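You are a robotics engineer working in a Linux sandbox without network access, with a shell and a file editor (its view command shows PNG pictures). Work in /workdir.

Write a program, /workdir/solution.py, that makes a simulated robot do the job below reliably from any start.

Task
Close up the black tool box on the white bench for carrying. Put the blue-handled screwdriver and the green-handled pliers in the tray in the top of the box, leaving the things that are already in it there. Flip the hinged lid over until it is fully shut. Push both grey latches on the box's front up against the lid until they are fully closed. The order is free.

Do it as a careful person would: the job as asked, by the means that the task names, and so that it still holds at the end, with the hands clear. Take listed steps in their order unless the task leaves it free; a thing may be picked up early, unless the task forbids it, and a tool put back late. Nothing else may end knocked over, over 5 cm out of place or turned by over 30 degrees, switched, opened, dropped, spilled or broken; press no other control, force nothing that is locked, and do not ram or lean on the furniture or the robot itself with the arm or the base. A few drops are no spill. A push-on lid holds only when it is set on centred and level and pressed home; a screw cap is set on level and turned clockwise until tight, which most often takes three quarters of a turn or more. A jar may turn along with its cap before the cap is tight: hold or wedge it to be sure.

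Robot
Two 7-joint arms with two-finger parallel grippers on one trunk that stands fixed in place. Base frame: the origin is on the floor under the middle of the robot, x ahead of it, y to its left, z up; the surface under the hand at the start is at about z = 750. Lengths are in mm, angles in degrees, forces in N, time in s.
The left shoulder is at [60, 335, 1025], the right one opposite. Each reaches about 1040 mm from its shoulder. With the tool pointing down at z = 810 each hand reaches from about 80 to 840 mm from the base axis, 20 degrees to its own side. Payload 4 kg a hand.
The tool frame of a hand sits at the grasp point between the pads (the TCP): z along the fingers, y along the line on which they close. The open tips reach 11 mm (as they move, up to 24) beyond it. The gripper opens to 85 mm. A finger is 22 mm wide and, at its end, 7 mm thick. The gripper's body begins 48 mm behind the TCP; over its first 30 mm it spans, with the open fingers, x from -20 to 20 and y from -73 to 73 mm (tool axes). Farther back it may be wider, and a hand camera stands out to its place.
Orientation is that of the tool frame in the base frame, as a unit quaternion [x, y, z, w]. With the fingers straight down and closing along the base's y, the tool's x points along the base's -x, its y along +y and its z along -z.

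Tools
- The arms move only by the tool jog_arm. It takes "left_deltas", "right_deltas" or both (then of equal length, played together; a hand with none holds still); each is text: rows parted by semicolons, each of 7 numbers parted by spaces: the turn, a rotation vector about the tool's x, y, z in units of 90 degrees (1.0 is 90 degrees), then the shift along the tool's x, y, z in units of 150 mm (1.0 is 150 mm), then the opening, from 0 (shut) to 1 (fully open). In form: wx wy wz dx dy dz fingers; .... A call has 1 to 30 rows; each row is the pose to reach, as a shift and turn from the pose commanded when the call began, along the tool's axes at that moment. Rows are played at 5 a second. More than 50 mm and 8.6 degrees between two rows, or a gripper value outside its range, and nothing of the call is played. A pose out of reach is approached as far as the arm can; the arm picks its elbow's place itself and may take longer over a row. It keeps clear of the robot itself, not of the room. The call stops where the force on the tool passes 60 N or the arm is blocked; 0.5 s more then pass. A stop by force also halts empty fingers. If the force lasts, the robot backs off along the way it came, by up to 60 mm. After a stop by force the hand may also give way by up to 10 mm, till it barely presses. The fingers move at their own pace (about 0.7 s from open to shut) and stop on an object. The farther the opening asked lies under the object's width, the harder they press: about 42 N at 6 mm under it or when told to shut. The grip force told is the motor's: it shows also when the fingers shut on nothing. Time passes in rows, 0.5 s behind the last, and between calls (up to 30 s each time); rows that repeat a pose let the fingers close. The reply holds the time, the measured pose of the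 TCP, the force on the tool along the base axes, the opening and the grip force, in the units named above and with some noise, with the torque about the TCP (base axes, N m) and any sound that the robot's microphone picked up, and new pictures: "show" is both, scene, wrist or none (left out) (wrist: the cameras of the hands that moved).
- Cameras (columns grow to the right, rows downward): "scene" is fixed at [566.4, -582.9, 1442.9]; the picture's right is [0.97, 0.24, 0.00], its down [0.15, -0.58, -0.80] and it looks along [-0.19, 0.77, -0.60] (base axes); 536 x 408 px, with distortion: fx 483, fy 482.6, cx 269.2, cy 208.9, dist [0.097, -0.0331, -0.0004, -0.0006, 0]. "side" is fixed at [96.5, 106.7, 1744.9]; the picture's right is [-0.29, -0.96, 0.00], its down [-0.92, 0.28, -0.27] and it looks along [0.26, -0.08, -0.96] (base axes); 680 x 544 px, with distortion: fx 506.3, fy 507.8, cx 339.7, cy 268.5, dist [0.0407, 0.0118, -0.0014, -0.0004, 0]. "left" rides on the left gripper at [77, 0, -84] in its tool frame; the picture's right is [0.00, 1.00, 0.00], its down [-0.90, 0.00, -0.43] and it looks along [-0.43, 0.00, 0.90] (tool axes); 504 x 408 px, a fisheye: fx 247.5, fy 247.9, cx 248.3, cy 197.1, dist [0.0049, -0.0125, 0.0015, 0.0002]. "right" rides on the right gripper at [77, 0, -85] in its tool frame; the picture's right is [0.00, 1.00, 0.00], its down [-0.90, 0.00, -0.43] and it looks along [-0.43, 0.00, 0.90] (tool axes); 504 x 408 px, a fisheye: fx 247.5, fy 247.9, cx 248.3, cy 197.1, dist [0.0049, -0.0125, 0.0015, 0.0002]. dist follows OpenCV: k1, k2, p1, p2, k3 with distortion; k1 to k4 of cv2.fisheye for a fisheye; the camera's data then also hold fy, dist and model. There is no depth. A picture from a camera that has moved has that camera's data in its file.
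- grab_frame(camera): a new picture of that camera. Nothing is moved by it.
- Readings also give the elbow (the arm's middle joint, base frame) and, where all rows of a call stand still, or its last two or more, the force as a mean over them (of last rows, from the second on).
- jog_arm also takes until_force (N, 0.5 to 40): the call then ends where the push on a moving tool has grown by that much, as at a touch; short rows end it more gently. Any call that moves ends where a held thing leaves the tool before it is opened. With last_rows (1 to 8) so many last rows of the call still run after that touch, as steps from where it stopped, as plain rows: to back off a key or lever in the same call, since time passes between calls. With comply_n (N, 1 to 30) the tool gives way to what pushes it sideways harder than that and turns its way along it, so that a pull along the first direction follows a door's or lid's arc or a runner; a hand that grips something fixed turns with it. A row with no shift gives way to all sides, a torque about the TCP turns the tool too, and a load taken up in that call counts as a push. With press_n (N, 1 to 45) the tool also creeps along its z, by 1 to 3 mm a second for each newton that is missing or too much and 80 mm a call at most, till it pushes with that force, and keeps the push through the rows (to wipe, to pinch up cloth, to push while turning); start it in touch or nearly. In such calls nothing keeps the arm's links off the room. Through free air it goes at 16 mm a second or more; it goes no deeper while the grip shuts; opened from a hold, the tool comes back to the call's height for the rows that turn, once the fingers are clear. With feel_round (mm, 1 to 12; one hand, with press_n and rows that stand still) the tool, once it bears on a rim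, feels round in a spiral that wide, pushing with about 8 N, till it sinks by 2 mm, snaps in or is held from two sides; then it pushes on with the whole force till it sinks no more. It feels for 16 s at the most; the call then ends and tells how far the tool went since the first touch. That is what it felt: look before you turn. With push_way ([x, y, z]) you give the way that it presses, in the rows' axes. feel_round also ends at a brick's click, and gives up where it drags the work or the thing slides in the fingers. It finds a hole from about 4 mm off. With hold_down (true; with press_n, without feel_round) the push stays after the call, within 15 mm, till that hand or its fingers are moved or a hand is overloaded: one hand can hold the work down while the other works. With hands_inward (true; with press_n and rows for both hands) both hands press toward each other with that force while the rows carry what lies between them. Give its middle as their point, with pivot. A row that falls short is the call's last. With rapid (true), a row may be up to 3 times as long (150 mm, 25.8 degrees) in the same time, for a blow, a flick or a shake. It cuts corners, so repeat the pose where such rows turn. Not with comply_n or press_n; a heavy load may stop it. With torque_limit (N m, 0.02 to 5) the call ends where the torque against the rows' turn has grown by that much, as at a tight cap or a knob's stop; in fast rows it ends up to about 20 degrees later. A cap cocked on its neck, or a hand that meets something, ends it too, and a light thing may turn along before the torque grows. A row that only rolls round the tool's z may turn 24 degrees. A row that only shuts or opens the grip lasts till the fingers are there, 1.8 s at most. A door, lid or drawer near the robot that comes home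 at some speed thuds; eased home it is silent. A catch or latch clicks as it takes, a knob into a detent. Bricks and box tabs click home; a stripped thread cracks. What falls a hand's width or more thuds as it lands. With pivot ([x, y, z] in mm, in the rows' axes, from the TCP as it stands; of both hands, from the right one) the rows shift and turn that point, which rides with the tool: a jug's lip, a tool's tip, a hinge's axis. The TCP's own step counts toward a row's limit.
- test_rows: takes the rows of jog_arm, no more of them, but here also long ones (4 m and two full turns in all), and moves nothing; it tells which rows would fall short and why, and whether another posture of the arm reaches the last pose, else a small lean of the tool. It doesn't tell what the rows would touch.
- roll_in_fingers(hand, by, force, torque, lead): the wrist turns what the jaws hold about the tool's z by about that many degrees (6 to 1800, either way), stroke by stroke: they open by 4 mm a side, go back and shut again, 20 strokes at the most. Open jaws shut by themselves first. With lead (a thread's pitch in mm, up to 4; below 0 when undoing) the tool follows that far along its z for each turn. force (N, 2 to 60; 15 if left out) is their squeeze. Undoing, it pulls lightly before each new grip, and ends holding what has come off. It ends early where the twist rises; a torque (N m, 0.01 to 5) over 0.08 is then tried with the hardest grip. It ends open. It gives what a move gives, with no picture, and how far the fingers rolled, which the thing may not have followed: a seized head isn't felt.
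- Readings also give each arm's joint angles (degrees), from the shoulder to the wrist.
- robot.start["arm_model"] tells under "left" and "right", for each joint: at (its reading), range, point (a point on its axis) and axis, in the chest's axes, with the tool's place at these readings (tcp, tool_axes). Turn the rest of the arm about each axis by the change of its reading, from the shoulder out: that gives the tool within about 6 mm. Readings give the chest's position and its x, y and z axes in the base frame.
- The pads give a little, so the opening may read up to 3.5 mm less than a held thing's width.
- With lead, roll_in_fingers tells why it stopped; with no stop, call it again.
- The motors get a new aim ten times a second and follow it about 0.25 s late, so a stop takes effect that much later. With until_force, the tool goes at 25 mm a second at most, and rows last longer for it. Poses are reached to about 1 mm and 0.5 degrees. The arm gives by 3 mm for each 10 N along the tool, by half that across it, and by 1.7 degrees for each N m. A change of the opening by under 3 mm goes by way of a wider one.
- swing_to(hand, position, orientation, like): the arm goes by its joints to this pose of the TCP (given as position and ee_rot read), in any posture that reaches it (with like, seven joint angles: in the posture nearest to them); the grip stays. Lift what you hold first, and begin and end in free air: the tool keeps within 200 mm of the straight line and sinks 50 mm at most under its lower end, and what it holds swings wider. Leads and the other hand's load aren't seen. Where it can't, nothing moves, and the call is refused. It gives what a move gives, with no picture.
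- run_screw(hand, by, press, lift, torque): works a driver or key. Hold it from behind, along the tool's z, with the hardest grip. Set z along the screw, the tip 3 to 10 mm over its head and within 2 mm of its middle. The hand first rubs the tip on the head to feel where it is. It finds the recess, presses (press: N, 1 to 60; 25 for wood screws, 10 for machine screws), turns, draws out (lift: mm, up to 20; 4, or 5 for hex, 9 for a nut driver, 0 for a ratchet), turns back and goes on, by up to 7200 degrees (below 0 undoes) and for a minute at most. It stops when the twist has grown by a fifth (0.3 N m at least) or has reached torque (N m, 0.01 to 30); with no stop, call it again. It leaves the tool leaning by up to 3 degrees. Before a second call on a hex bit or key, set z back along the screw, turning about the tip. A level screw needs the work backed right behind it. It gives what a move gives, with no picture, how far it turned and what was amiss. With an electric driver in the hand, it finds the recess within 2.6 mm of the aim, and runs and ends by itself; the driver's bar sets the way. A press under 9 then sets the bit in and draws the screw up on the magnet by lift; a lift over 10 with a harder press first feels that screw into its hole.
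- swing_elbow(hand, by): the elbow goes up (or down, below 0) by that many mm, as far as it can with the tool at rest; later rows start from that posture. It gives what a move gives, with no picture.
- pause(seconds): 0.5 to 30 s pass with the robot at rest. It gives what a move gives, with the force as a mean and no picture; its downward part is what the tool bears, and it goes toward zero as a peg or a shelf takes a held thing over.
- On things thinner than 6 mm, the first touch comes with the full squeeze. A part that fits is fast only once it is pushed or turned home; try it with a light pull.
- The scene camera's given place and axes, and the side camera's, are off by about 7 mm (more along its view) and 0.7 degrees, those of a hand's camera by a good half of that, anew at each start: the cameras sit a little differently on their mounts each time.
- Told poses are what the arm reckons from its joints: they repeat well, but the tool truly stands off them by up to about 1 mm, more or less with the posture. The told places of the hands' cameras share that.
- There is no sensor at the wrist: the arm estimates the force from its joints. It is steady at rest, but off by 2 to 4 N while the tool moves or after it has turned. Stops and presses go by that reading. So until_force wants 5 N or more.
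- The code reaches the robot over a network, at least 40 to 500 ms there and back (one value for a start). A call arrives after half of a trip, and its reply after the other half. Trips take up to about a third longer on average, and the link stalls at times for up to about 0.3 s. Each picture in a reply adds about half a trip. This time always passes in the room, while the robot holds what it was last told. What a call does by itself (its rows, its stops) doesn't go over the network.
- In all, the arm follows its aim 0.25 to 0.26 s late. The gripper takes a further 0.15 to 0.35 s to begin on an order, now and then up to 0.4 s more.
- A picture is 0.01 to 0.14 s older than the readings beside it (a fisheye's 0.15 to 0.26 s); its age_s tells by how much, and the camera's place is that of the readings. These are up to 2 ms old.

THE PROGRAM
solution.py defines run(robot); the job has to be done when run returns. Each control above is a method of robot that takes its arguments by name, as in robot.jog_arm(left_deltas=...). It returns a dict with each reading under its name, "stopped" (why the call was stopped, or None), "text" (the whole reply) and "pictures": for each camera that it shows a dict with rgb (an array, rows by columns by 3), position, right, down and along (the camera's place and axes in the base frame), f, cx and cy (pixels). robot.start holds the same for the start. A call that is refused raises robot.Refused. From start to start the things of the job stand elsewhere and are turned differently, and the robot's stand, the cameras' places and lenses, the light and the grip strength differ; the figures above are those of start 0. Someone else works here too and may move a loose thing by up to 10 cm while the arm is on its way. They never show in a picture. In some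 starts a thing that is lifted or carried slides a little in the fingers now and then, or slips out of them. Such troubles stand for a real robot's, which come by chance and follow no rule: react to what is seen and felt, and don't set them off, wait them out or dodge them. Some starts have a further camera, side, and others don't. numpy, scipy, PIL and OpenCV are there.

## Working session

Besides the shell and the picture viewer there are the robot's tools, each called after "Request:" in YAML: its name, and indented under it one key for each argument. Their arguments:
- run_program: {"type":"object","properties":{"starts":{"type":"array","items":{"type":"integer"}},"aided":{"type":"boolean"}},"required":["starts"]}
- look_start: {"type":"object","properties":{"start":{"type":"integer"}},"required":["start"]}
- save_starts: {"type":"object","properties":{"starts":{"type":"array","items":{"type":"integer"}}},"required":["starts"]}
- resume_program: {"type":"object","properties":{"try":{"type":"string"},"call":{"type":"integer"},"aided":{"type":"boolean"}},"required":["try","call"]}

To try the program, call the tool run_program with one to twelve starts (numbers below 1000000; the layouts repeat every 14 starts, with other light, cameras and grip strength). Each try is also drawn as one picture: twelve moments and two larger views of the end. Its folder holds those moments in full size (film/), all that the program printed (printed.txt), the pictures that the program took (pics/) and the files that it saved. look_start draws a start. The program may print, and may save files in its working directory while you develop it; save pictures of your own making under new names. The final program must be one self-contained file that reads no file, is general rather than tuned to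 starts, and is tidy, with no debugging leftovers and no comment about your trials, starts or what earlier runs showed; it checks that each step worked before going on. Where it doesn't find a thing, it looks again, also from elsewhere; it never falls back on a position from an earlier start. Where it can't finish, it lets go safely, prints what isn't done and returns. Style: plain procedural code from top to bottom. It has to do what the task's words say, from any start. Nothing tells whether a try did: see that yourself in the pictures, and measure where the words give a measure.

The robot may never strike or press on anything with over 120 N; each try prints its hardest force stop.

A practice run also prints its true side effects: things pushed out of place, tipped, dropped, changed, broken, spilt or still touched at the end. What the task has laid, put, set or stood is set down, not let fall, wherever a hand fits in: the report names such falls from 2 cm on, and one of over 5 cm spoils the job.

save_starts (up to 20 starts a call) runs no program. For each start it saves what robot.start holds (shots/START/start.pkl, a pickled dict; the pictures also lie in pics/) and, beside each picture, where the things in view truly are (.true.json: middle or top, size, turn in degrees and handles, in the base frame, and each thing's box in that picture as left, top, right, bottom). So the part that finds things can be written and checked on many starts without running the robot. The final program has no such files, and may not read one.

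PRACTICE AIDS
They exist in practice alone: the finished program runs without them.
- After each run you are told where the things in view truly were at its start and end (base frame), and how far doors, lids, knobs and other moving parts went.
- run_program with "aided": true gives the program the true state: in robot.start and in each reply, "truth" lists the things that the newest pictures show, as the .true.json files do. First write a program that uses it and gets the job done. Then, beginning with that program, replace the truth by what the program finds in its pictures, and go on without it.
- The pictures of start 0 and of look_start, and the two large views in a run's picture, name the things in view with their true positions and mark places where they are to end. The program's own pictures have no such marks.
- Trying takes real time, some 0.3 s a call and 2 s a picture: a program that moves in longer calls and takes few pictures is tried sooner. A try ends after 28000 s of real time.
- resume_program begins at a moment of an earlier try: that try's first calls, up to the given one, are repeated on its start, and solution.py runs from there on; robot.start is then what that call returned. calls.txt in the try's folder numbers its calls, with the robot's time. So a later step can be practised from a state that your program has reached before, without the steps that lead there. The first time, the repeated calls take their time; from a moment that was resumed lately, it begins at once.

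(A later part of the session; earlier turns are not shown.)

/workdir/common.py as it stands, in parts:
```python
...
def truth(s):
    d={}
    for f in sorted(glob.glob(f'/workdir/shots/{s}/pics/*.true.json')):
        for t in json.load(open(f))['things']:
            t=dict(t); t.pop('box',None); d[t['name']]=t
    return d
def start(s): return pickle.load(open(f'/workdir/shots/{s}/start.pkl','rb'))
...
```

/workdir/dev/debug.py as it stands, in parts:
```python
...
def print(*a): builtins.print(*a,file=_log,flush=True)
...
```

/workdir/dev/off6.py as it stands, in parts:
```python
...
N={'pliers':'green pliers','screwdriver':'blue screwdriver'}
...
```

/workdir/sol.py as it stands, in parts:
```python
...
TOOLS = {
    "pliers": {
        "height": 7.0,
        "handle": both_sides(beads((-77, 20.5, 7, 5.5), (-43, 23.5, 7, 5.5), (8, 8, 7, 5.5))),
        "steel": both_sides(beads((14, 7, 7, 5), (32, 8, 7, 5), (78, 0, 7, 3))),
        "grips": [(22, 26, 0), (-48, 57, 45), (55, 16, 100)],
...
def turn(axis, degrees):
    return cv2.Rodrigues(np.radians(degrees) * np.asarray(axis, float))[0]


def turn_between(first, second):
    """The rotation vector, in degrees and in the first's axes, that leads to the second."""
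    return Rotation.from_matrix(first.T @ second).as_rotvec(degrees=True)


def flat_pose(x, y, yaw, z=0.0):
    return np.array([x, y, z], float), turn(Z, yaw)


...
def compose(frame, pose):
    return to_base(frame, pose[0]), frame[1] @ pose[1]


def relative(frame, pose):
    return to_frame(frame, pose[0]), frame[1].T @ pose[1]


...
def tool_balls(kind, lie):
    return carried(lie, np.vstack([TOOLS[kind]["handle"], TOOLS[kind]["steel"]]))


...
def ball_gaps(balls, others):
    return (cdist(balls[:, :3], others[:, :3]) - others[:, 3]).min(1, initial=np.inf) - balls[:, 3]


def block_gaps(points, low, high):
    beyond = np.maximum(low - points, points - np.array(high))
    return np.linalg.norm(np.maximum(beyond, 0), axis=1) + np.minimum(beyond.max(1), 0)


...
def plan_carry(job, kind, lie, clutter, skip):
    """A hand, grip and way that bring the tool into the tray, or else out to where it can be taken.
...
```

Request:
run_program:
  starts: [0,4]
  aided: true

```text
start 0: the program ran to its end; ended at 211 s after 91 calls; force stops 0; side effects: none; picture: runs/006_start0/film.png
truly, at the start (base frame, mm): blue screwdriver middle [298.0, 201.0, 762.0], turned 19.0 degrees; tool box tray top [540.0, 85.0, 836.0], turned 90.0 degrees; green pliers middle [359.0, -59.0, 756.0], turned 95.0 degrees; tool box lid middle [728.0, 85.0, 975.0], turned to 119.0 degrees (shut 0.0, open 119.0); left tool box latch middle [388.0, -65.0, 860.0], turned to 75.4 degrees (shut 0.0, open 165.0); right tool box latch middle [388.0, 235.0, 860.0], turned to 75.4 degrees (shut 0.0, open 165.0); marking crayon middle [482.0, 134.0, 843.0], turned 96.0 degrees; steel bracket middle [606.0, 205.0, 844.0], turned 90.0 degrees; tool tray middle [540.0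, 85.0, 847.0], turned 90.0 degrees; wooden stirring stick middle [460.0, 385.0, 753.0], turned 2.0 degrees; open tool box middle [538.0, 85.0, 815.0], turned 90.0 degrees; measuring jug middle [635.0, 440.0, 822.0], turned -30.0 degrees; water spray trigger middle [629.0, 570.0, 930.0], turned to -0.0 degrees (shut 0.0, open 20.0)
truly, at the end (base frame, mm): blue screwdriver middle [548.0, -28.0, 848.0], turned -91.0 degrees; tool box tray top [549.0, 85.0, 836.0], turned 88.0 degrees; green pliers middle [382.0, 23.0, 756.0], turned 88.0 degrees; tool box lid middle [547.0, 85.0, 902.0], turned to -0.0 degrees (shut 0.0, open 119.0); left tool box latch middle [426.0, -61.0, 885.0], turned to -0.0 degrees (shut 0.0, open 165.0); right tool box latch middle [435.0, 239.0, 885.0], turned to -0.0 degrees (shut 0.0, open 165.0); water spray trigger middle [629.0, 570.0, 930.0], turned to -0.0 degrees (shut 0.0, open 20.0); kitchen scale middle [380.0, 510.0, 759.0], turned 90.0 degrees; wooden stirring stick middle [460.0, 385.0, 753.0], turned 2.0 degrees; measuring jug middle [635.0, 440.0, 822.0], turned -30.0 degrees; pale coir ply middle [365.0, -329.0, 752.0], its own corners [[196.0, -265.0, 752.0], [199.0, -364.0, 752.0], [532.0, -426.0, 752.0], [537.0, -243.0, 752.0]], 100% lying open; long coir sheet middle [375.0, -329.0, 751.0], its own corners [[176.0, -264.0, 751.0], [178.0, -364.0, 751.0], [572.0, -426.0, 751.0], [579.0, -246.0, 751.0]], 100% lying open; kitchen scale tare button middle [466.0, 565.0, 769.0], slid to -0.0 (shut 0.0, open 2.0)
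truly, parts that move: tool box lid turns from 0 (shut) to 119 (open) degrees: 119 at the start, -0 to 119 on the way, -0 at the end; left tool box latch turns from 0 (shut) to 165 (open) degrees: 75.4 at the start, 0 to 75.8 on the way, -0 at the end; right tool box latch turns from 0 (shut) to 165 (open) degrees: 75.4 at the start, -0 to 76 on the way, -0 at the end; water spray trigger turns from 0 (shut) to 20 (open) degrees: -0 at the start, -0 to -0 on the way, -0 at the end; kitchen scale tare button slides from 0 (shut) to 2 (open) mm: -0 at the start, -0 to -0 on the way, -0 at the end

start 4: the program ran to its end; ended at 317 s after 132 calls; force stops 0; side effects: none; picture: runs/006_start4/film.png
truly, at the start (base frame, mm): blue screwdriver middle [358.0, 157.0, 762.0], turned 88.0 degrees; tool box tray top [505.0, -20.0, 836.0], turned 90.0 degrees; green pliers middle [279.0, -2.0, 756.0], turned -88.0 degrees; tool box lid middle [693.0, -20.0, 975.0], turned to 119.0 degrees (shut 0.0, open 119.0); left tool box latch middle [353.0, -170.0, 860.0], turned to 75.4 degrees (shut 0.0, open 165.0); right tool box latch middle [353.0, 130.0, 860.0], turned to 75.4 degrees (shut 0.0, open 165.0); tool tray middle [505.0, -20.0, 847.0], turned 90.0 degrees; marking crayon middle [447.0, 29.0, 843.0], turned 96.0 degrees; steel bracket middle [571.0, 100.0, 844.0], turned 90.0 degrees; open tool box middle [503.0, -20.0, 815.0], turned 90.0 degrees; long coir sheet middle [375.0, -379.0, 751.0], its own corners [[176.0, -314.0, 751.0], [178.0, -414.0, 751.0], [572.0, -476.0, 751.0], [579.0, -296.0, 751.0]], 100% lying open; pale coir ply middle [365.0, -379.0, 752.0], its own corners [[196.0, -315.0, 752.0], [199.0, -414.0, 752.0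], [532.0, -476.0, 752.0], [537.0, -293.0, 752.0]], 100% lying open; wooden stirring stick middle [460.0, 335.0, 753.0], turned 2.0 degrees; tiny coir wisp middle [216.0, -298.0, 754.0]; measuring jug middle [635.0, 390.0, 822.0], turned -30.0 degrees; water spray trigger middle [629.0, 520.0, 930.0], turned to -0.0 degrees (shut 0.0, open 20.0)
truly, at the end (base frame, mm): blue screwdriver middle [506.0, 85.0, 848.0], turned 93.0 degrees; tool box tray top [514.0, -21.0, 836.0], turned 92.0 degrees; green pliers middle [528.0, -127.0, 842.0], turned -88.0 degrees; tool box lid middle [512.0, -21.0, 902.0], turned to -0.0 degrees (shut 0.0, open 119.0); left tool box latch middle [401.0, -175.0, 885.0], turned to -0.0 degrees (shut 0.0, open 165.0); right tool box latch middle [390.0, 125.0, 885.0], turned to 0.1 degrees (shut 0.0, open 165.0); kitchen scale middle [380.0, 460.0, 759.0], turned 90.0 degrees; kitchen scale tare button middle [466.0, 515.0, 769.0], slid to -0.0 (shut 0.0, open 2.0); pale coir ply middle [365.0, -379.0, 752.0], its own corners [[196.0, -315.0, 752.0], [199.0, -414.0, 752.0], [532.0, -476.0, 752.0], [537.0, -293.0, 752.0]], 100% lying open; long coir sheet middle [375.0, -379.0, 751.0], its own corners [[176.0, -314.0, 751.0], [178.0, -414.0, 751.0], [572.0, -476.0, 751.0], [579.0, -296.0, 751.0]], 100% lying open; measuring jug middle [635.0, 390.0, 822.0], turned -30.0 degrees; wooden stirring stick middle [460.0, 335.0, 753.0], turned 2.0 degrees
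truly, parts that move: tool box lid turns from 0 (shut) to 119 (open) degrees: 119 at the start, -0 to 119 on the way, -0 at the end; left tool box latch turns from 0 (shut) to 165 (open) degrees: 75.4 at the start, -0 to 75.9 on the way, -0 at the end; right tool box latch turns from 0 (shut) to 165 (open) degrees: 75.4 at the start, 0.1 to 76.3 on the way, 0.1 at the end; water spray trigger turns from 0 (shut) to 20 (open) degrees: -0 at the start, -0 to -0 on the way, -0 at the end; kitchen scale tare button slides from 0 (shut) to 2 (open) mm: -0 at the start, -0 to -0 on the way, -0 at the end
```

```bash
cd /workdir && cut -c1-230 runs/006_start0/log.txt
```

```text
  #1 swing park<travel l t4 p[389.6, 420.4, 1179.7] F[-2 -1 -1] o85.2 q[-9 4 7 78 -0 98 136] like[-15 4 0 78 -0 98 135]
  #2 swing travel<look_from r t6 p[502.3, 78.6, 1055.0] F[1 1 1] o85.2 q[43 44 -0 40 0 97 140] 
  #3 pause look_from<locate_box r t7 p[502.3, 78.4, 1055.3] F[1 1 1] o85.2 q[43 44 -0 40 0 97 140] 
  #4 grab right look_from<locate_box
  #5 swing travel<look_from r t9 p[389.4, -49.0, 1095.5] F[3 1 -0] o85.2 q[39 16 -2 78 1 86 139] 
  #6 pause look_from<survey r t10 p[389.4, -49.0, 1095.6] F[3 1 0] o85.2 q[39 16 -2 78 1 86 139] 
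  #7 grab right look_from<survey
survey [541.8  81.4   0. ] 0.0 {'pliers': ([358.0, -60.0, 750.0], 95.0), 'screwdriver': ([297.0, 198.0, 750.0], 18.0)} 339
plan pliers left [33.  0. 26.] [-0.5   0.   -0.87] 52 [[-184.0, -141.0, 750.0], [-184.0, -141.0, 762.0], [-214.0, -141.0, 762.0], [-214.0, -141.0, 910.0], [0.0, -102.0, 910.0], [0.0, -102.0, 836.0]]
  #8 swing park<travel r t16 p[390.0, -419.9, 1180.0] F[2 1 -2] o85.2 q[-10 4 6 78 -1 98 136] like[-15 4 0 78 -0 98 135]
  #9 swing travel<reach_for l t20 p[350.7, 28.2, 1009.8] F[-1 -0 1] o85.2 q[16 7 -13 115 -34 46 78] 
  #10 jog_a reach_for<carry l t22 p[350.2, 29.6, 871.3] F[0 -1 1] o52.5 q[12 24 -20 128 -54 21 106] 
  #11 pause reach_for<carry r t23 p[390.0, -419.9, 1180.0] F[2 1 -2] o85.2 q[-10 4 6 78 -1 98 136] 
  #12 grab left reach_for<carry
   close look pliers 110.0 [-0.2 -2.4  0. ] [0.  0.  0.4] 0.931598870391756
  #13 jog_a reach_for<carry l t24 p[356.0, -4.9, 816.3] F[0 -1 0] o52.5 q[7 38 -35 126 -64 3 117] 
  #14 pause reach_for<carry r t26 p[390.0, -419.9, 1180.0] F[2 0 -2] o85.2 q[-10 4 6 78 -1 98 136] 
  #15 grab left reach_for<carry
   close look pliers 45 [ 79.7 -28.7   0. ] [ 0.   0.  -6.7] 0.9477152637970141
  #16 jog_a withdraw<carry l t29 p[350.5, 50.7, 1009.4] F[0 -0 1] o52.5 q[13 6 -12 117 -34 47 82] 
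  #17 swing park<travel l t32 p[389.8, 420.4, 1180.0] F[0 2 0] o52.5 q[-11 4 5 78 -0 98 136] 
  #18 swing travel<look_from r t36 p[513.6, 82.0, 1055.8] F[1 -1 0] o85.2 q[42 46 -2 35 1 99 137] 
  #19 pause look_from<locate_box r t37 p[513.8, 81.6, 1056.0] F[2 -0 0] o85.2 q[42 46 -2 36 1 99 137] 
  #20 grab right look_from<locate_box
  #21 swing travel<look_from r t40 p[389.9, -49.9, 1095.7] F[4 2 -1] o85.2 q[37 17 -4 78 1 86 139] 
  #22 pause look_from<survey r t41 p[390.0, -49.7, 1095.4] F[3 2 -1] o85.2 q[37 17 -4 77 1 86 139] 
  #23 grab right look_from<survey
survey [541.6  81.5   0. ] 0.4 {'pliers': ([381.0, 22.0, 750.0], 88.0), 'screwdriver': ([297.0, 198.0, 750.0], 18.0)} 326
plan screwdriver right [-38.   0.  26.] [ 0.  0. -1.] 51 [[-244.0, 119.0, 750.0], [-244.0, 119.0, 762.0], [-259.0, 119.0, 762.0], [-259.0, 119.0, 910.0], [0.0, -108.0, 910.0], [0.0, -108.0, 836.0]]
  #24 swing travel<reach_for r t45 p[260.4, 186.5, 1009.9] F[3 0 1] o85.2 q[68 35 -0 64 0 81 129] 
  #25 jog_a reach_for<carry r t47 p[261.0, 186.1, 885.6] F[2 -0 0] o51.2 q[68 41 -0 77 0 62 129] 
  #26 pause reach_for<carry r t48 p[261.4, 186.2, 885.6] F[2 -1 -0] o51.2 q[68 41 -0 77 0 62 130] 
  #27 grab right reach_for<carry
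   close look screwdriver 110.0 [0.9 0.4 0. ] [0.  0.  0.1] 0.9460213117348036
  #28 jog_a reach_for<carry r t50 p[261.7, 187.5, 820.4] F[1 1 1] o51.2 q[68 46 -1 80 1 54 129] 
  #29 pause reach_for<carry r t51 p[261.8, 187.7, 820.9] F[0 1 1] o51.2 q[68 46 -1 80 1 54 129] 
  #30 grab right reach_for<carry
   close look screwdriver 45 [-0.1  2.   0. ] [0.  0.  1.6] 0.9380074145927086
  #31 jog_a reach_for<carry r t52 p[261.4, 187.5, 805.6] F[1 0 1] o51.2 q[68 47 -2 81 2 52 130] 
  #32 jog_a reach_for<carry r t55 p[260.8, 188.1, 775.2] F[1 1 -0] o51.2 q[68 50 -1 82 1 48 131] 
  #33 jog_a carry<stow_tools r t57 p[260.9, 188.0, 775.6] F[2 1 -0] o24.8 q[68 50 -1 82 1 48 131] 
  #34 jog_a carry<stow_tools r t58 p[261.0, 187.5, 787.4] F[2 0 -3] o24.8 q[68 49 -1 82 1 49 131] 
  #35 jog_a carry<stow_tools r t65 p[477.4, 49.7, 936.0] F[-1 -1 -3] o24.5 q[53 40 20 70 -14 72 81] 
  #36 jog_a carry<stow_tools r t67 p[541.9, 11.0, 886.7] F[1 -1 -5] o24.5 q[48 47 25 68 -19 69 68] 
  #37 jog_a lower<carry r t70 p[541.8, 11.2, 861.4] F[-0 2 0] o24.5 q[48 48 26 70 -21 66 69] 
  #38 jog_a carry<stow_tools r t72 p[541.7, 11.4, 861.5] F[-0 2 1] o39.5 q[48 48 26 70 -21 66 69] 
  #39 jog_a withdraw<carry r t74 p[540.5, 11.2, 1010.9] F[-1 3 -0] o39.5 q[47 42 27 54 -18 87 66] 
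  #40 swing travel<look_from r t78 p[513.9, 81.2, 1055.5] F[-1 1 2] o39.5 q[42 46 1 36 -1 99 139] 
  #41 pause look_from<locate_box r t80 p[513.9, 81.1, 1055.3] F[-1 1 3] o39.5 q[42 46 1 36 -1 99 139] 
  #42 grab right look_from<locate_box
  #43 swing travel<look_from r t82 p[388.9, -48.9, 1096.2] F[-1 3 2] o39.5 q[39 16 -2 78 0 86 140] 
  #44 pause look_from<survey r t84 p[389.2, -48.8, 1095.8] F[-1 2 2] o39.5 q[39 17 -2 78 0 86 140] 
  #45 grab right look_from<survey
survey [541.6  81.2   0. ] 0.1 {'pliers': ([381.0, 22.0, 750.0], 87.0), 'screwdriver': ([539.0, -29.0, 836.0], -92.0)} 331
missing ['pliers']
  #46 swing park<flip_lid r t89 p[390.0, -419.9, 1180.0] F[-0 1 1] o39.5 q[-11 4 5 78 -0 98 136] like[-15 4 0 78 -0 98 135]
  #47 swing travel<flip_lid r t101 p[593.0, -255.9, 1118.3] F[-3 4 2] o39.5 q[-40 38 -22 92 -69 80 -81] 
  #48 jog_a flip_lid<run r t103 p[743.1, -227.8, 1058.3] F[-4 3 2] o70.5 q[-27 57 -20 64 -68 76 -91] 
  #49 pause flip_lid<run r t104 p[743.0, -227.7, 1058.1] F[-4 3 2] o70.5 q[-27 57 -20 64 -68 76 -91] 
  #50 grab right flip_lid<run
  #51 jog_a flip_lid<run r t108 p[763.4, -160.0, 1046.4] F[1 -0 -1] o70.5 q[-20 59 -21 63 -70 69 -90] 
  #52 jog_a flip_lid<run r t111 p[763.6, -159.1, 1046.0] F[1 0 -0] o44.5 q[-20 59 -21 63 -70 69 -90] 
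  #53 jog_a flip_lid<run r t117 p[537.5, -161.7, 1034.9] F[3 2 -4] o44.5 q[-40 58 -37 99 -63 75 5] 
  #54 jog_a flip_lid<run r t121 p[466.8, -161.2, 915.1] F[2 -2 2] o44.0 q[-44 68 -38 107 -51 62 56] 
  #55 jog_a flip_lid<run r t125 p[467.4, -230.4, 917.0] F[3 1 -3] o44.5 q[-49 67 -34 101 -44 72 52]  heard: thud
  #56 jog_a flip_lid<run r t127 p[467.2, -271.3, 1119.0] F[3 0 -5] o44.5 q[-56 45 -41 96 -50 90 32] 
  #57 swing park<flip_lid r t134 p[390.4, -419.8, 1180.5] F[4 -2 -2] o44.5 q[-18 4 -3 77 0 98 135] 
  #58 swing travel<look_from r t137 p[513.6, 81.3, 1055.7] F[4 -2 1] o44.5 q[42 46 0 36 -0 98 138] 
  #59 pause look_from<locate_box r t138 p[513.7, 81.1, 1055.6] F[4 -2 1] o44.5 q[42 46 0 36 -0 98 138] 
  #60 grab right look_from<locate_box
True [540.4570932   83.25204452   0.        ] [ 0.          0.         -0.72558791]
  #61 swing travel<lid_is_shut r t140 p[457.4, 84.1, 1050.8] F[4 -2 1] o44.5 q[47 38 2 51 -2 91 134] 
  #62 jog_a lid_is_shut<run r t142 p[457.4, 84.3, 969.3] F[3 -2 1] o0.0 q[47 40 1 63 -1 77 134] 
  #63 jog_a lid_is_shut<run r t144 p[457.0, 84.6, 940.5] F[2 1 1] o0.0 q[47 41 2 67 -2 73 134] 
  #64 jog_a lid_is_shut<run r t148 p[457.5, 83.9, 932.0] F[-3 -2 1] o0.0 q[47 41 2 68 -1 72 134]  stopped in row 16 (right hand): the force on the tool changed by as much as was asked; the commanded pose now lies on the row's line
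lid gap 1.7832192447006037
  #65 jog_a withdraw<lid_is_shut r t150 p[457.2, 83.8, 1041.8] F[-2 1 -1] o0.0 q[46 38 1 53 -0 89 134] 
True
  #66 swing travel<look_from r t151 p[357.4, 85.1, 995.3] F[-0 -0 0] o0.0 q[53 30 -2 76 1 74 124] 
  #67 pause look_from<run r t152 p[357.6, 85.1, 995.5] F[-1 -0 -1] o0.0 q[53 30 -2 76 1 74 124] 
  #68 grab right look_from<run
  #69 swing park<travel r t156 p[389.8, -420.0, 1180.5] F[-1 -1 -3] o0.0 q[-14 4 2 78 -0 98 136] 
  #70 swing travel<push_latch l t160 p[326.6, -64.8, 1040.1] F[0 -1 -1] o52.5 q[50 20 -33 95 44 69 83] 
  #71 jog_a push_latch<run l t162 p[327.2, -63.4, 843.8] F[1 -0 1] o0.0 q[58 36 -23 112 66 48 53] 
  #72 jog_a push_latch<run l t168 p[384.5, -64.4, 912.5] F[-0 -2 -1] o0.0 q[48 31 -27 104 57 52 72] 
  #73 jog_a push_latch<run l t170 p[391.6, -64.3, 917.3] F[1 1 2] o0.0 q[47 31 -27 103 56 52 74]  heard: click
  #74 jog_a push_latch<run l t173 p[351.5, -63.5, 1040.0] F[0 2 2] o0.0 q[46 20 -33 94 44 68 87] 
  #75 swing park<travel l t176 p[389.7, 419.9, 1180.5] F[-0 -2 3] o0.0 q[-16 4 -0 78 0 98 135] 
  #76 swing travel<push_latch r t181 p[330.6, 236.0, 1039.9] F[-0 -1 1] o0.0 q[68 42 -23 57 45 84 88] 
  #77 jog_a push_latch<run r t183 p[331.6, 236.1, 843.7] F[-1 -2 1] o0.0 q[68 52 -20 75 53 62 70] 
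  #78 jog_a push_latch<run r t188 p[387.5, 235.8, 913.5] F[-2 -2 -1] o0.0 q[62 49 -22 67 50 68 82]  heard: click
  #79 jog_a push_latch<run r t191 p[395.3, 234.5, 916.7] F[1 2 1] o0.0 q[62 49 -22 66 50 69 83] 
  #80 jog_a push_latch<run r t192 p[396.0, 235.5, 916.8] F[-4 -2 0] o0.0 q[62 49 -22 66 50 68 84] 
  #81 jog_a push_latch<run r t194 p[400.3, 237.0, 917.6] F[-4 1 -1] o0.0 q[61 49 -22 66 50 68 84] 
  #82 jog_a push_latch<run r t196 p[405.0, 234.9, 918.2] F[-3 3 1] o0.0 q[61 49 -22 66 50 68 84] 
  #83 jog_a push_latch<run r t197 p[408.4, 235.1, 918.4] F[-4 1 0] o0.0 q[61 50 -22 65 50 68 85] 
  #84 jog_a push_latch<run r t199 p[371.0, 234.2, 1041.3] F[0 -1 -0] o0.0 q[65 43 -24 54 46 83 92] 
  #85 swing travel<look_from r t202 p[513.1, 83.5, 1055.8] F[-0 -1 0] o0.0 q[42 46 0 35 -0 99 137] 
  #86 pause look_from<locate_box r t204 p[512.8, 83.6, 1055.9] F[-0 -1 -0] o0.0 q[42 46 0 35 -0 99 137] 
  #87 grab right look_from<locate_box
True [549.91709726  83.22958888   0.        ] [ 0.          0.         -1.95625566]
  #88 swing travel<look_from r t206 p[366.6, 89.9, 995.8] F[1 -1 0] o0.0 q[54 31 -0 74 0 75 124] 
  #89 pause look_from<run r t207 p[366.8, 89.5, 995.4] F[-0 -0 0] o0.0 q[54 31 -0 74 0 75 124] 
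  #90 grab right look_from<run
  #91 swing park<run r t211 p[390.3, -420.4, 1180.1] F[1 0 -2] o0.0 q[-14 4 2 78 -0 98 136] 
cpu 10.684916644
```

View /workdir/runs/006_start0/film.png

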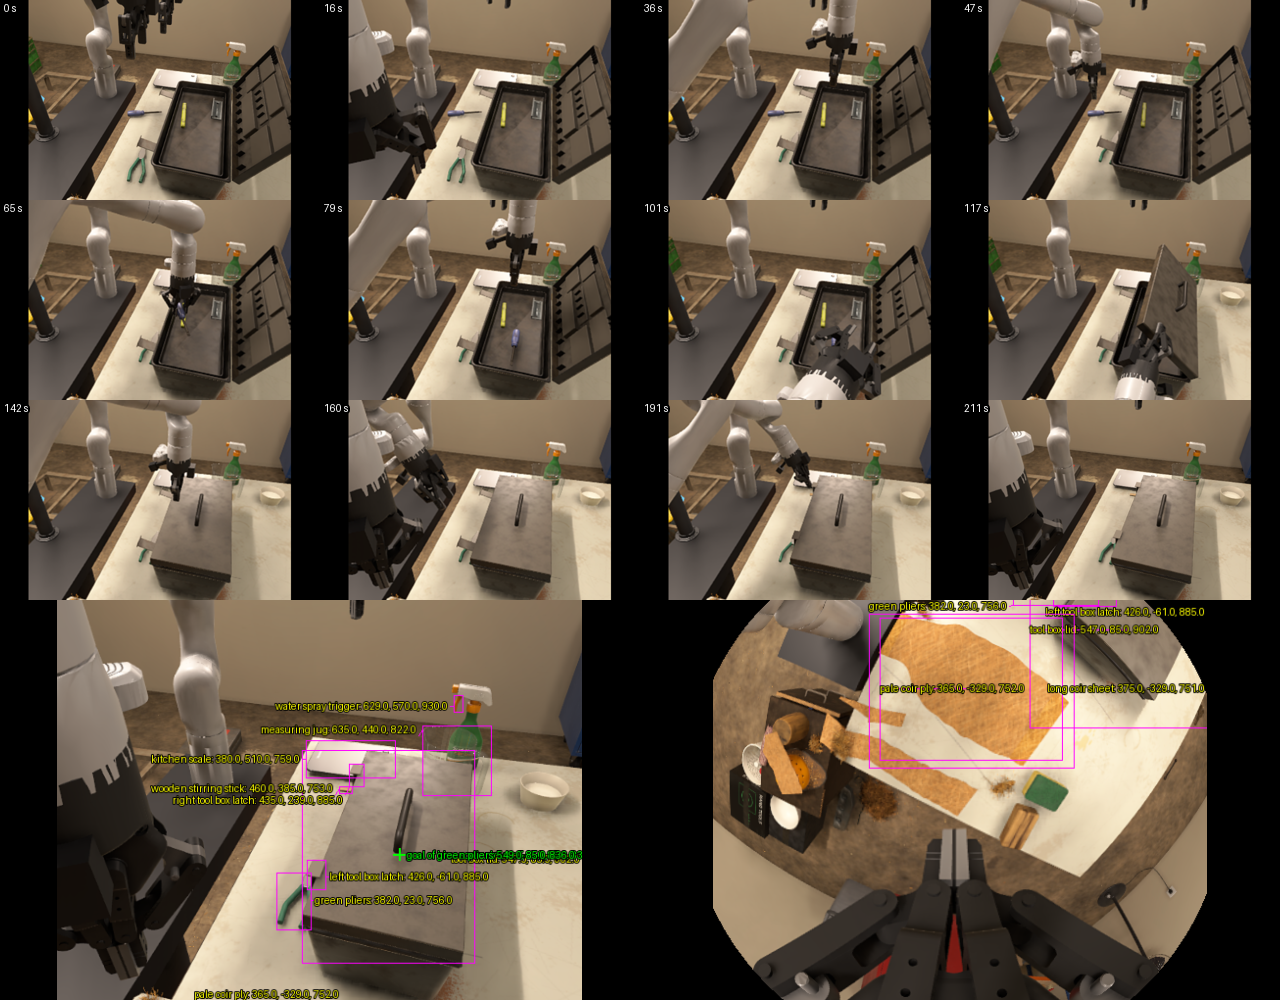

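```bash
cd /workdir && grep -v -e pause -e grab runs/006_start4/log.txt | cut -c1-200
```

```text
  #1 swing park<travel l t3 p[390.0, 420.3, 1180.4] F[1 0 0] o85.1 q[-15 4 0 78 -0 98 136] 
  #2 swing travel<look_from r t6 p[472.1, -19.3, 1054.9] F[0 -1 1] o85.1 q[36 29 -2 66 1 85 142] 
  #5 swing travel<look_from r t10 p[350.8, 107.8, 1095.5] F[0 -0 -0] o85.1 q[57 30 2 57 -1 93 124] 
  #8 swing travel<look_from r t14 p[351.2, -152.7, 1095.7] F[1 0 0] o85.1 q[34 4 4 94 -0 83 150] 
survey [504.1 -22.3   0. ] 0.1 {'pliers': ([280.0, -4.0, 750.0], -87.0), 'screwdriver': ([358.0, 158.0, 750.0], 88.0)} 325
plan pliers right [22.  0. 26.] [ 0.  0. -1.] 52 [[-224.0, 18.0, 750.0], [-224.0, 18.0, 762.0], [-224.0, 18.0, 762.0], [-224.0, 18.0, 910.0], [12.0, -108.0, 910.0], [12.0, -108.0, 836.0]]
  #11 swing travel<reach_for r t24 p[281.5, -26.0, 1010.2] F[3 -1 4] o85.1 q[54 12 1 100 -0 68 40] 
  #12 jog_a reach_for<carry r t26 p[281.7, -26.4, 885.5] F[2 -3 1] o52.4 q[53 22 -0 113 0 45 39] 
   close look pliers 110.0 [-2.7  0.3  0. ] [ 0.   0.  -0.2] 0.9267259110445808
  #15 jog_a reach_for<carry r t29 p[281.8, -23.0, 819.9] F[-1 -1 2] o52.4 q[53 29 -1 117 1 34 38] 
   close look pliers 45 [-0.   0.1  0. ] [ 0.   0.  -0.3] 0.9393915300941629
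  #18 jog_a reach_for<carry r t32 p[281.5, -23.9, 806.0] F[1 -0 3] o52.4 q[53 31 -1 118 1 31 38] 
  #19 jog_a reach_for<carry r t35 p[282.0, -23.1, 774.8] F[1 -0 -1] o51.9 q[53 35 -1 119 1 26 38] 
  #20 jog_a carry<stow_tools r t37 p[282.1, -23.2, 775.0] F[0 0 0] o26.0 q[53 35 -1 119 1 26 38] 
  #21 jog_a carry<stow_tools r t38 p[282.0, -23.5, 787.4] F[3 0 -3] o26.0 q[53 34 -1 119 1 28 38] 
  #22 jog_a carry<stow_tools r t45 p[515.2, -154.3, 921.4] F[3 -0 -1] o26.0 q[23 30 3 89 -2 60 71] 
  #23 jog_a carry<stow_tools r t46 p[516.6, -152.2, 887.7] F[4 -2 -2] o26.0 q[23 33 3 92 -2 55 70] 
  #24 jog_a lower<carry r t50 p[516.9, -152.1, 862.5] F[-2 1 3] o26.0 q[23 35 3 94 -2 51 71] 
  #25 jog_a carry<stow_tools r t52 p[516.7, -152.0, 861.1] F[-2 2 0] o40.5 q[23 36 3 93 -2 51 70] 
  #26 jog_a withdraw<carry r t54 p[516.2, -152.0, 1010.5] F[1 1 -0] o40.5 q[24 26 4 79 -2 75 70] 
  #27 swing travel<look_from r t59 p[475.6, -22.4, 1055.8] F[-5 3 -3] o40.5 q[35 29 -3 66 2 85 142] 
  #30 swing travel<look_from r t62 p[353.6, 107.6, 1095.1] F[-3 3 -1] o40.5 q[56 30 -0 56 0 93 124] 
  #33 swing travel<look_from r t66 p[353.7, -152.4, 1095.8] F[-2 2 -3] o40.5 q[32 4 2 93 -0 83 149] 
survey [506.6 -22.3   0. ] 0.0 {'pliers': ([516.0, -125.0, 836.0], -89.0), 'screwdriver': ([357.0, 158.0, 750.0], 87.0)} 326
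plan screwdriver left [63.  0. 25.] [-0.71  0.   -0.71] 32 [[-149.0, 180.0, 750.0], [-149.0, 180.0, 755.0], [-213.0, 244.0, 755.0], [-213.0, 244.0, 750.0]]
  #36 swing park<travel r t73 p[389.3, -420.8, 1180.8] F[0 4 -1] o40.5 q[-11 4 5 78 -0 98 136] 
  #37 swing travel<reach_for l t77 p[363.6, 298.0, 1009.6] F[4 2 -2] o85.1 q[-73 28 -59 111 -20 69 116] 
  #38 jog_a reach_for<carry l t79 p[363.6, 297.6, 853.3] F[2 4 -3] o31.7 q[-64 48 -48 121 -10 44 122] 
   close look screwdriver 110.0 [-5.8 -1.8  0. ] [0.  0.  0.1] 0.9004754203942273
  #41 jog_a reach_for<carry l t82 p[362.9, 246.6, 805.5] F[1 3 -3] o31.7 q[-55 55 -46 126 -10 29 121] 
   close look screwdriver 45 [ 0.1 -0.1  0. ] [ 0.   0.  -0.3] 0.8936007618405128
  #44 jog_a reach_for<carry l t85 p[362.8, 235.4, 796.8] F[1 3 -3] o31.7 q[-54 57 -46 126 -11 26 121] 
  #45 jog_a reach_for<carry l t88 p[362.5, 214.4, 774.4] F[1 -2 2] o31.7 q[-50 61 -45 128 -10 19 120] 
  #46 jog_a carry<stow_tools l t90 p[362.3, 214.6, 774.9] F[1 -0 2] o7.3 q[-50 60 -45 128 -10 20 120] 
  #47 jog_a carry<stow_tools l t91 p[362.8, 214.9, 779.7] F[1 -0 -2] o7.3 q[-50 60 -46 128 -10 20 120] 
  #48 jog_a carry<stow_tools l t94 p[296.2, 283.8, 779.8] F[1 1 0] o7.3 q[-65 57 -42 133 -5 26 128] 
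  #49 jog_a lower<carry l t95 p[296.7, 283.9, 775.9] F[0 -1 2] o7.3 q[-64 58 -41 133 -5 26 128] 
  #50 jog_a carry<stow_tools l t96 p[296.6, 283.9, 775.4] F[0 -1 -2] o20.0 q[-65 58 -41 133 -5 25 128] 
  #51 jog_a withdraw<carry l t100 p[300.7, 361.7, 1009.7] F[2 0 0] o20.0 q[-87 26 -57 113 -16 78 128] 
  #52 swing park<travel l t104 p[389.8, 420.1, 1180.1] F[0 -3 1] o20.0 q[-19 4 -3 78 0 98 135] 
  #53 swing travel<look_from r t107 p[478.1, -21.8, 1055.4] F[-4 1 -2] o40.5 q[35 30 -2 65 1 85 143] 
  #56 swing travel<look_from r t111 p[347.8, 106.1, 1095.5] F[-2 3 -2] o40.5 q[57 30 1 58 -0 93 125] 
  #59 swing travel<look_from r t115 p[351.1, -155.0, 1095.4] F[-6 3 -4] o40.5 q[34 4 3 94 -0 83 150] 
survey [502.8 -22.4   0. ] 0.7 {'pliers': ([516.0, -125.0, 836.0], -89.0), 'screwdriver': ([293.0, 223.0, 750.0], 87.0)} 327
plan screwdriver right [-38.   0.  26.] [ 0.  0. -1.] 51 [[-207.0, 248.0, 750.0], [-207.0, 248.0, 762.0], [-207.0, 248.0, 762.0], [-207.0, 248.0, 910.0], [0.0, 108.0, 910.0], [0.0, 108.0, 836.0]]
  #62 swing travel<reach_for r t134 p[290.6, 185.7, 1009.6] F[-1 2 -0] o40.5 q[67 37 3 60 -2 83 -158] 
  #63 jog_a reach_for<carry r t136 p[291.7, 185.6, 886.2] F[0 2 2] o51.3 q[67 42 2 74 -1 63 -158] 
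   close look screwdriver 110.0 [-0.1 -3.9  0. ] [ 0.   0.  -0.6] 0.9530300653444959
  #66 jog_a reach_for<carry r t140 p[294.6, 184.6, 820.2] F[-3 1 -1] o51.3 q[67 47 2 78 -2 55 -158] 
   close look screwdriver 45 [0.  0.1 0. ] [ 0.   0.  -0.2] 0.9120561592896428
  #69 jog_a reach_for<carry r t142 p[294.1, 184.5, 804.9] F[-2 1 0] o51.3 q[67 49 2 78 -2 54 -158] 
  #70 jog_a reach_for<carry r t145 p[294.2, 186.3, 776.0] F[1 0 -0] o51.3 q[67 51 3 79 -3 50 -158] 
  #71 jog_a carry<stow_tools r t147 p[294.1, 186.3, 776.4] F[0 -2 -1] o24.9 q[67 51 3 80 -3 50 -158] 
  #72 jog_a carry<stow_tools r t148 p[294.2, 186.4, 788.1] F[1 -1 -2] o24.9 q[67 50 3 79 -3 51 -158] 
  #73 jog_a carry<stow_tools r t155 p[502.1, 46.6, 909.7] F[1 0 -2] o24.9 q[41 43 2 68 -1 69 -129] 
  #74 jog_a carry<stow_tools r t156 p[502.0, 48.3, 887.6] F[2 1 -2] o24.9 q[41 44 2 70 -2 66 -129] 
  #75 jog_a lower<carry r t160 p[501.9, 48.3, 862.4] F[-0 -1 5] o24.9 q[41 46 2 71 -2 63 -129] 
  #76 jog_a carry<stow_tools r t162 p[501.9, 48.6, 861.5] F[-1 -0 3] o38.7 q[41 46 2 72 -2 62 -129] 
  #77 jog_a withdraw<carry r t164 p[501.6, 47.3, 1009.6] F[1 -1 0] o38.7 q[42 40 3 56 -2 85 -128] 
  #78 swing travel<look_from r t178 p[475.4, -22.7, 1055.4] F[-2 2 -0] o38.7 q[34 29 -4 66 2 85 143] 
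  #81 swing travel<look_from r t182 p[348.4, 106.1, 1095.5] F[-1 -0 -2] o38.7 q[57 30 2 58 -1 92 125] 
  #84 swing travel<look_from r t186 p[352.3, -154.7, 1095.3] F[-3 0 -1] o38.7 q[34 4 4 94 -0 83 150] 
survey [503.8 -22.4   0. ] 0.7 {'pliers': ([517.0, -125.0, 836.0], -89.0), 'screwdriver': ([497.0, 86.0, 836.0], 94.0)} 323
missing []
  #87 swing park<flip_lid r t192 p[390.0, -420.4, 1180.0] F[1 -0 -0] o38.7 q[-11 4 5 78 -0 98 136] like[-15 4 0 77 -0 98 135]
  #88 swing travel<flip_lid r t203 p[558.6, -357.5, 1118.4] F[0 -0 2] o38.7 q[-49 41 -19 86 -62 92 -82] 
  #89 jog_a flip_lid<run r t205 p[709.1, -327.4, 1058.3] F[0 -2 2] o70.8 q[-35 58 -18 60 -64 87 -91] 
  #92 jog_a flip_lid<run r t210 p[729.0, -261.3, 1046.7] F[1 -0 1] o70.8 q[-30 58 -19 64 -66 79 -90] 
  #93 jog_a flip_lid<run r t212 p[729.0, -261.5, 1046.9] F[1 0 0] o43.6 q[-30 58 -19 64 -66 79 -90] 
  #94 jog_a flip_lid<run r t219 p[502.1, -264.5, 1034.8] F[4 2 -1] o44.0 q[-50 57 -32 97 -55 86 3] 
  #95 jog_a flip_lid<run r t223 p[431.2, -265.3, 915.1] F[2 -1 4] o43.1 q[-57 68 -36 104 -38 73 51] 
  #96 jog_a flip_lid<run r t227 p[432.2, -335.6, 918.1] F[2 2 0] o43.6 q[-60 68 -34 95 -34 83 48]  heard: thud
  #97 jog_a flip_lid<run r t229 p[432.2, -375.8, 1119.3] F[1 3 0] o43.6 q[-66 48 -39 88 -43 102 30] 
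  #98 swing park<flip_lid r t235 p[389.7, -420.1, 1180.2] F[0 3 -2] o43.6 q[-20 4 -5 77 0 98 135] 
  #99 swing travel<look_from r t238 p[475.4, -22.6, 1055.4] F[-3 3 -2] o43.6 q[35 29 -2 66 2 85 143] 
True [507.04627659 -19.5970706    0.        ] [0.         0.         0.49679091]
  #102 swing travel<lid_is_shut r t241 p[423.8, -20.0, 1050.3] F[-1 5 -1] o43.6 q[41 24 1 76 -0 81 140] 
  #103 jog_a lid_is_shut<run r t243 p[424.1, -20.3, 970.2] F[-2 3 -2] o0.0 q[40 26 -0 86 -0 67 140] 
  #104 jog_a lid_is_shut<run r t245 p[423.9, -20.3, 939.9] F[-2 -2 2] o0.0 q[40 28 -1 89 0 63 140] 
  #105 jog_a lid_is_shut<run r t249 p[423.9, -20.1, 931.8] F[1 0 -0] o0.0 q[40 29 -1 90 0 61 140]  stopped in row 14 (right hand): the force on the tool changed by as much as was asked; the commanded 
lid gap 1.5832192447005582
  #106 jog_a withdraw<lid_is_shut r t251 p[423.7, -21.1, 1042.2] F[2 2 -1] o0.0 q[39 24 -2 77 1 80 140] 
True
  #107 swing travel<look_from r t253 p[324.3, -21.2, 995.6] F[2 1 -1] o0.0 q[49 16 -0 97 0 67 131] 
  #110 swing park<travel r t258 p[389.6, -420.1, 1180.1] F[4 0 -0] o0.0 q[-15 4 1 78 -0 98 135] 
  #111 swing travel<push_latch l t263 p[296.7, -171.8, 1039.4] F[2 -3 1] o20.0 q[65 32 -27 75 45 79 80] 
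  #112 jog_a push_latch<run l t266 p[296.2, -171.5, 843.8] F[-0 -2 3] o0.0 q[68 45 -21 91 56 58 60] 
  #113 jog_a push_latch<run l t271 p[354.5, -170.9, 913.2] F[-2 -5 1] o0.0 q[60 41 -24 85 52 62 74]  heard: click
  #114 jog_a push_latch<run l t274 p[360.3, -170.6, 916.6] F[0 1 -0] o0.0 q[60 41 -24 84 52 63 75] 
  #115 jog_a push_latch<run l t275 p[363.6, -172.1, 917.6] F[-5 -2 -0] o0.0 q[60 41 -24 84 52 63 75] 
  #116 jog_a push_latch<run l t277 p[368.4, -170.4, 917.9] F[-2 -1 1] o0.0 q[59 40 -24 84 52 62 76] 
  #117 jog_a push_latch<run l t278 p[369.8, -171.1, 918.1] F[-5 -1 0] o0.0 q[59 41 -24 84 52 62 76] 
  #118 jog_a push_latch<run l t280 p[373.3, -171.1, 918.3] F[-6 -1 -1] o0.0 q[59 41 -24 83 52 63 76] 
  #119 jog_a push_latch<run l t282 p[336.0, -169.2, 1040.2] F[-1 0 0] o0.0 q[61 33 -27 74 46 78 84] 
  #120 swing park<travel l t287 p[390.0, 420.3, 1180.2] F[-0 2 2] o0.0 q[-14 4 2 78 -0 98 136] 
  #121 swing travel<push_latch r t291 p[293.4, 129.1, 1039.9] F[2 -1 -2] o0.0 q[62 26 -28 85 44 75 80] 
  #122 jog_a push_latch<run r t294 p[294.8, 128.6, 843.9] F[-1 1 -0] o0.0 q[65 41 -23 101 60 54 56] 
  #123 jog_a push_latch<run r t299 p[351.9, 128.7, 913.0] F[-1 3 -1] o0.0 q[57 36 -25 95 55 58 70] 
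  #124 jog_a push_latch<run r t302 p[358.6, 128.6, 917.7] F[1 -2 0] o0.0 q[56 36 -26 93 54 59 72]  heard: click
  #125 jog_a push_latch<run r t304 p[318.5, 128.2, 1039.9] F[1 -2 -1] o0.0 q[58 27 -30 84 45 75 82] 
  #126 swing travel<look_from r t308 p[479.1, -19.8, 1055.6] F[2 -2 -0] o0.0 q[38 30 2 65 -1 86 145] 
True [515.91530601 -20.03224341   0.        ] [0.         0.         2.22049336]
  #129 swing travel<look_from r t312 p[333.1, -26.9, 995.6] F[3 -2 -0] o0.0 q[49 16 2 97 -0 67 134] 
  #132 swing park<run r t317 p[390.1, -420.2, 1180.3] F[6 -1 -0] o0.0 q[-9 4 7 78 -1 98 136] like[-15 4 0 77 -0 98 135]
cpu 13.059144992
```

View /workdir/runs/006_start4/film.png

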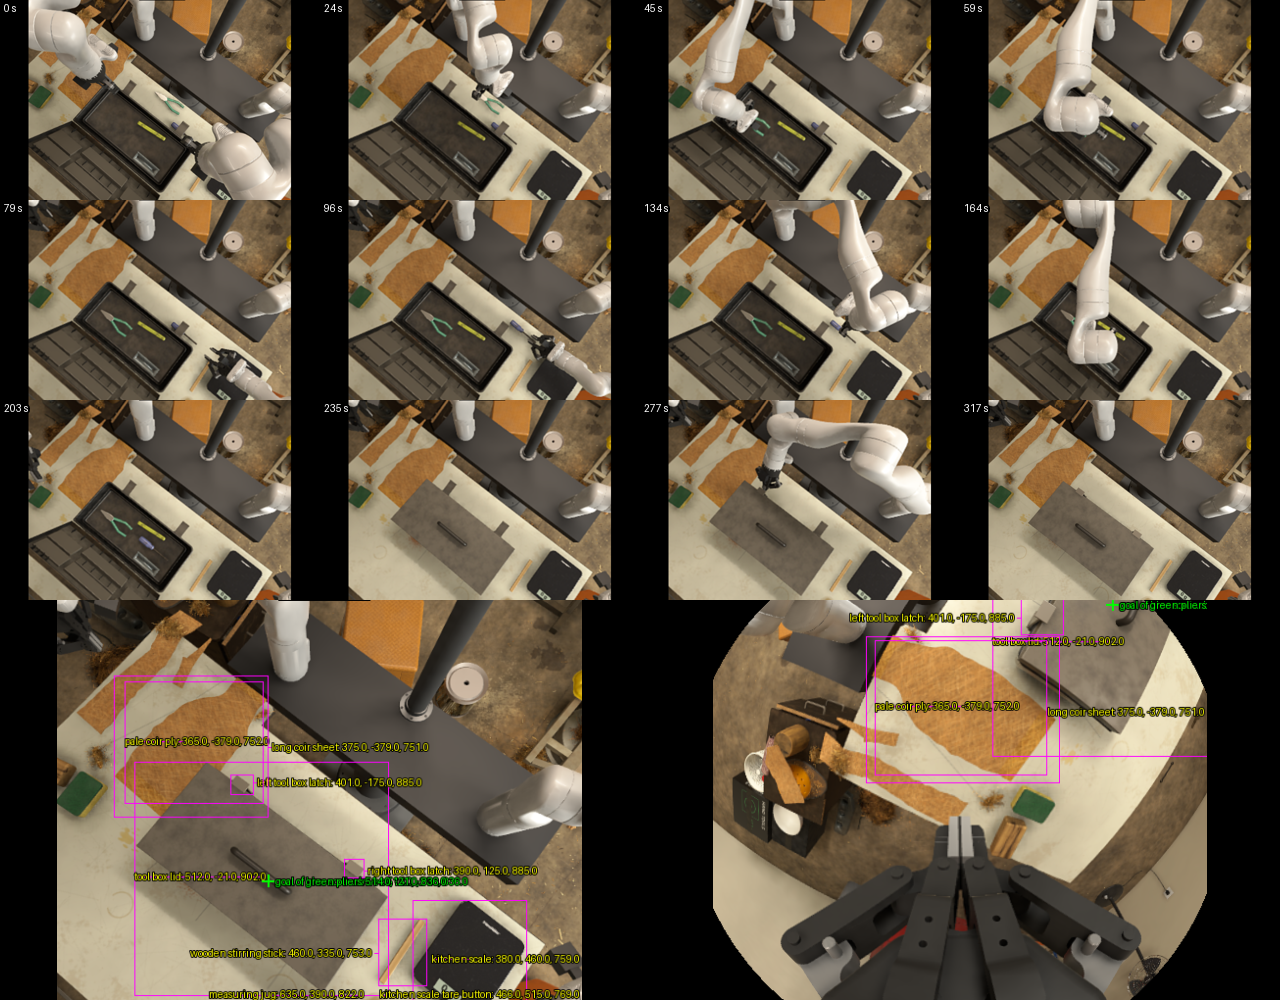

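```bash
cd /workdir && cat dev/off6.py; python - <<'E'
from common import *
for s in range(14):
    t=truth(s)
    b=t['tool box tray']['top'] if 'top' in t['tool box tray'] else t['tool box tray']
    print(s,b,[(k[:5],[round(t[k]['middle'][0]-b[0]),round(t[k]['middle'][1]-b[1])],t[k].get('turn'),t[k]['middle'][0]) for k in('blue screwdriver','green pliers') if k in t])
print(t['green pliers'],t['blue screwdriver'],t['open tool box'])
E
```

```text
import sys,time,types; sys.path.insert(0,'/workdir')
import common as C
from sol import *
np.set_printoptions(precision=0,suppress=True,linewidth=200)
N={'pliers':'green pliers','screwdriver':'blue screwdriver'}
things=np.vstack([beads((-48,-22,844,8),(-63,120,844,8)),beads((52,62,844,4),(52,178,844,4),(84,178,844,4),(84,62,844,4),(52,62,844,4))])
def show(plan):
    if not plan: return None
    z=plan['grip'][1][:,2]
    return plan['hand'],plan['grip'][0],'lean %.0f tilt %.0f'%(np.degrees(np.arcsin(z[0])),np.degrees(np.arctan2(z[1],-z[2]))),'flip' if plan['grip'][1][0,0]>0 else '',plan['opening'],plan['way'][2][0]-plan['way'][0][0],plan['way'][-1][0],plan['joints']
if __name__=='__main__':
  for s in range(14):
    st=C.start(s); T=C.truth(s); p=T['tool box lid']['pivot']
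    job={'robot':types.SimpleNamespace(start=st),'box':flat_pose(p[0]-117,p[1],0),'latches':[76,76]}
    lies={k:relative(job['box'],flat_pose(*T[n]['centre'][:2],T[n]['yaw'],750)) for k,n in N.items()}
    for k in TOOLS:
        while lies[k][0][2]<800:
            t=time.time()
            plan=plan_carry(job,k,lies[k],np.vstack([things]+[tool_balls(o,l) for o,l in lies.items() if o!=k]),0)
            print(s,k[:4],lies[k][0][:2],*(show(plan) or [None]),'%.1fs'%(time.time()-t))
            if not plan: break
            lies[k]=plan['way'][-1]Traceback (most recent call last):
  File "<stdin>", line 5, in <module>
KeyError: 'middle'
```

```bash
cd /workdir && cat > dev/off7.py <<'E'
"coverage of the planner for moved tools"
import sys; sys.path.insert(0,'/workdir/dev')
import os; os.environ['OMP_NUM_THREADS']='1'; os.environ['OPENBLAS_NUM_THREADS']='1'
from off6 import *
import pickle
def case(i):
    r=np.random.default_rng(i); s=i%14; k=list(TOOLS)[(i//14)%2]
    st=C.start(s); T=C.truth(s); p=T['tool box lid']['pivot']
    job={'robot':types.SimpleNamespace(start=st),'box':flat_pose(p[0]-117,p[1],0),'latches':[76,76]}
    lies={k:relative(job['box'],flat_pose(*T[n]['centre'][:2],T[n]['yaw'],750)) for k,n in N.items()}
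    others=np.vstack([tool_balls(o,l) for o,l in lies.items() if o!=k])
    while True:
        lie=lies[k][0]+turn(Z,r.uniform(0,360))@X*r.uniform(30,100),turn(Z,r.uniform(-25,25))@lies[k][1]
        b=tool_balls(k,lie)
        if (block_gaps(b[:,:2],np.array([-103,-228]),(103,228))-b[:,3]).min()>0 and ball_gaps(b,others).min()>0 and compose(job['box'],lie)[0][0]>245: break
    return job,k,lie,np.vstack([things,others])
def one(i):
    job,k,lie,clutter=case(i); t=time.time()
    plan=plan_carry(job,k,lie,clutter,0)
    b=tool_balls(k,lie)
    return i,k,lie[0][:2],round(turn_between(np.eye(3),lie[1])[2]),round((block_gaps(b[:,:2],np.array([-115,-240]),(115,240))-b[:,3]).min()),round(ball_gaps(b,clutter).min()),round(compose(job['box'],lie)[0][0]),'none' if not plan else 'drag' if plan['way'][-1][0][2]<800 else 'ok',round(time.time()-t,1)
if __name__=='__main__':
    import multiprocessing as mp, collections
    R=mp.Pool(2).map(one,range(int(sys.argv[1])),4)
    for r in R:
        if r[-2]=='none': print(*r)
    print(collections.Counter((r[1],r[-2]) for r in R), max(r[-1] for r in R))
E
time python dev/off7.py 336; python - <<'E'
from common import *
t=truth(0)
print(t['green pliers'],t['blue screwdriver'],t['open tool box'])
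E
```

```text
11 pliers [-162.  -67.] -84 23 7 376 none 1.6
28 pliers [-146. -137.] 86 5 122 392 none 1.1
32 pliers [-149.    2.] -71 6 13 354 none 1.2
46 screwdriver [-146.   85.] 88 19 38 357 none 6.7
74 screwdriver [-179.  116.] 89 52 5 324 none 9.5
112 pliers [-144. -140.] 95 -4 129 394 none 1.3
179 pliers [-151.  -55.] -107 -12 5 387 none 1.3
186 screwdriver [-158.  105.] 111 8 37 345 none 11.0
196 pliers [-145. -161.] 71 1 119 393 none 1.9
214 screwdriver [-114.  170.] 86 -11 70 389 none 3.0
229 pliers [-146. -171.] 97 -4 145 432 none 1.2
282 pliers [-263. -109.] -180 65 163 275 none 3.3
293 pliers [-266. -151.] -167 65 181 272 none 3.2
312 pliers [-152.   23.] -66 1 3 351 none 1.2
Counter({('pliers', 'ok'): 155, ('screwdriver', 'ok'): 151, ('screwdriver', 'drag'): 13, ('pliers', 'none'): 10, ('screwdriver', 'none'): 4, ('pliers', 'drag'): 3}) 11.0
{'name': 'green pliers', 'centre': [359.0, -59.0, 756.0], 'size': [163.0, 63.0, 15.0], 'yaw': 95.0, 'tilt': 0, 'foot_top_z': [748.0, 764.0]} {'name': 'blue screwdriver', 'centre': [298.0, 201.0, 762.0], 'size': [155.0, 25.0, 25.0], 'yaw': 19.0, 'tilt': 0, 'foot_top_z': [750.0, 775.0]} {'name': 'open tool box', 'centre': [538.0, 85.0, 815.0], 'size': [480.0, 230.0, 130.0], 'yaw': 90.0, 'tilt': 0, 'foot_top_z': [750.0, 880.0]}
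real	3m19.225s
user	6m33.310s
sys	0m0.418s
```

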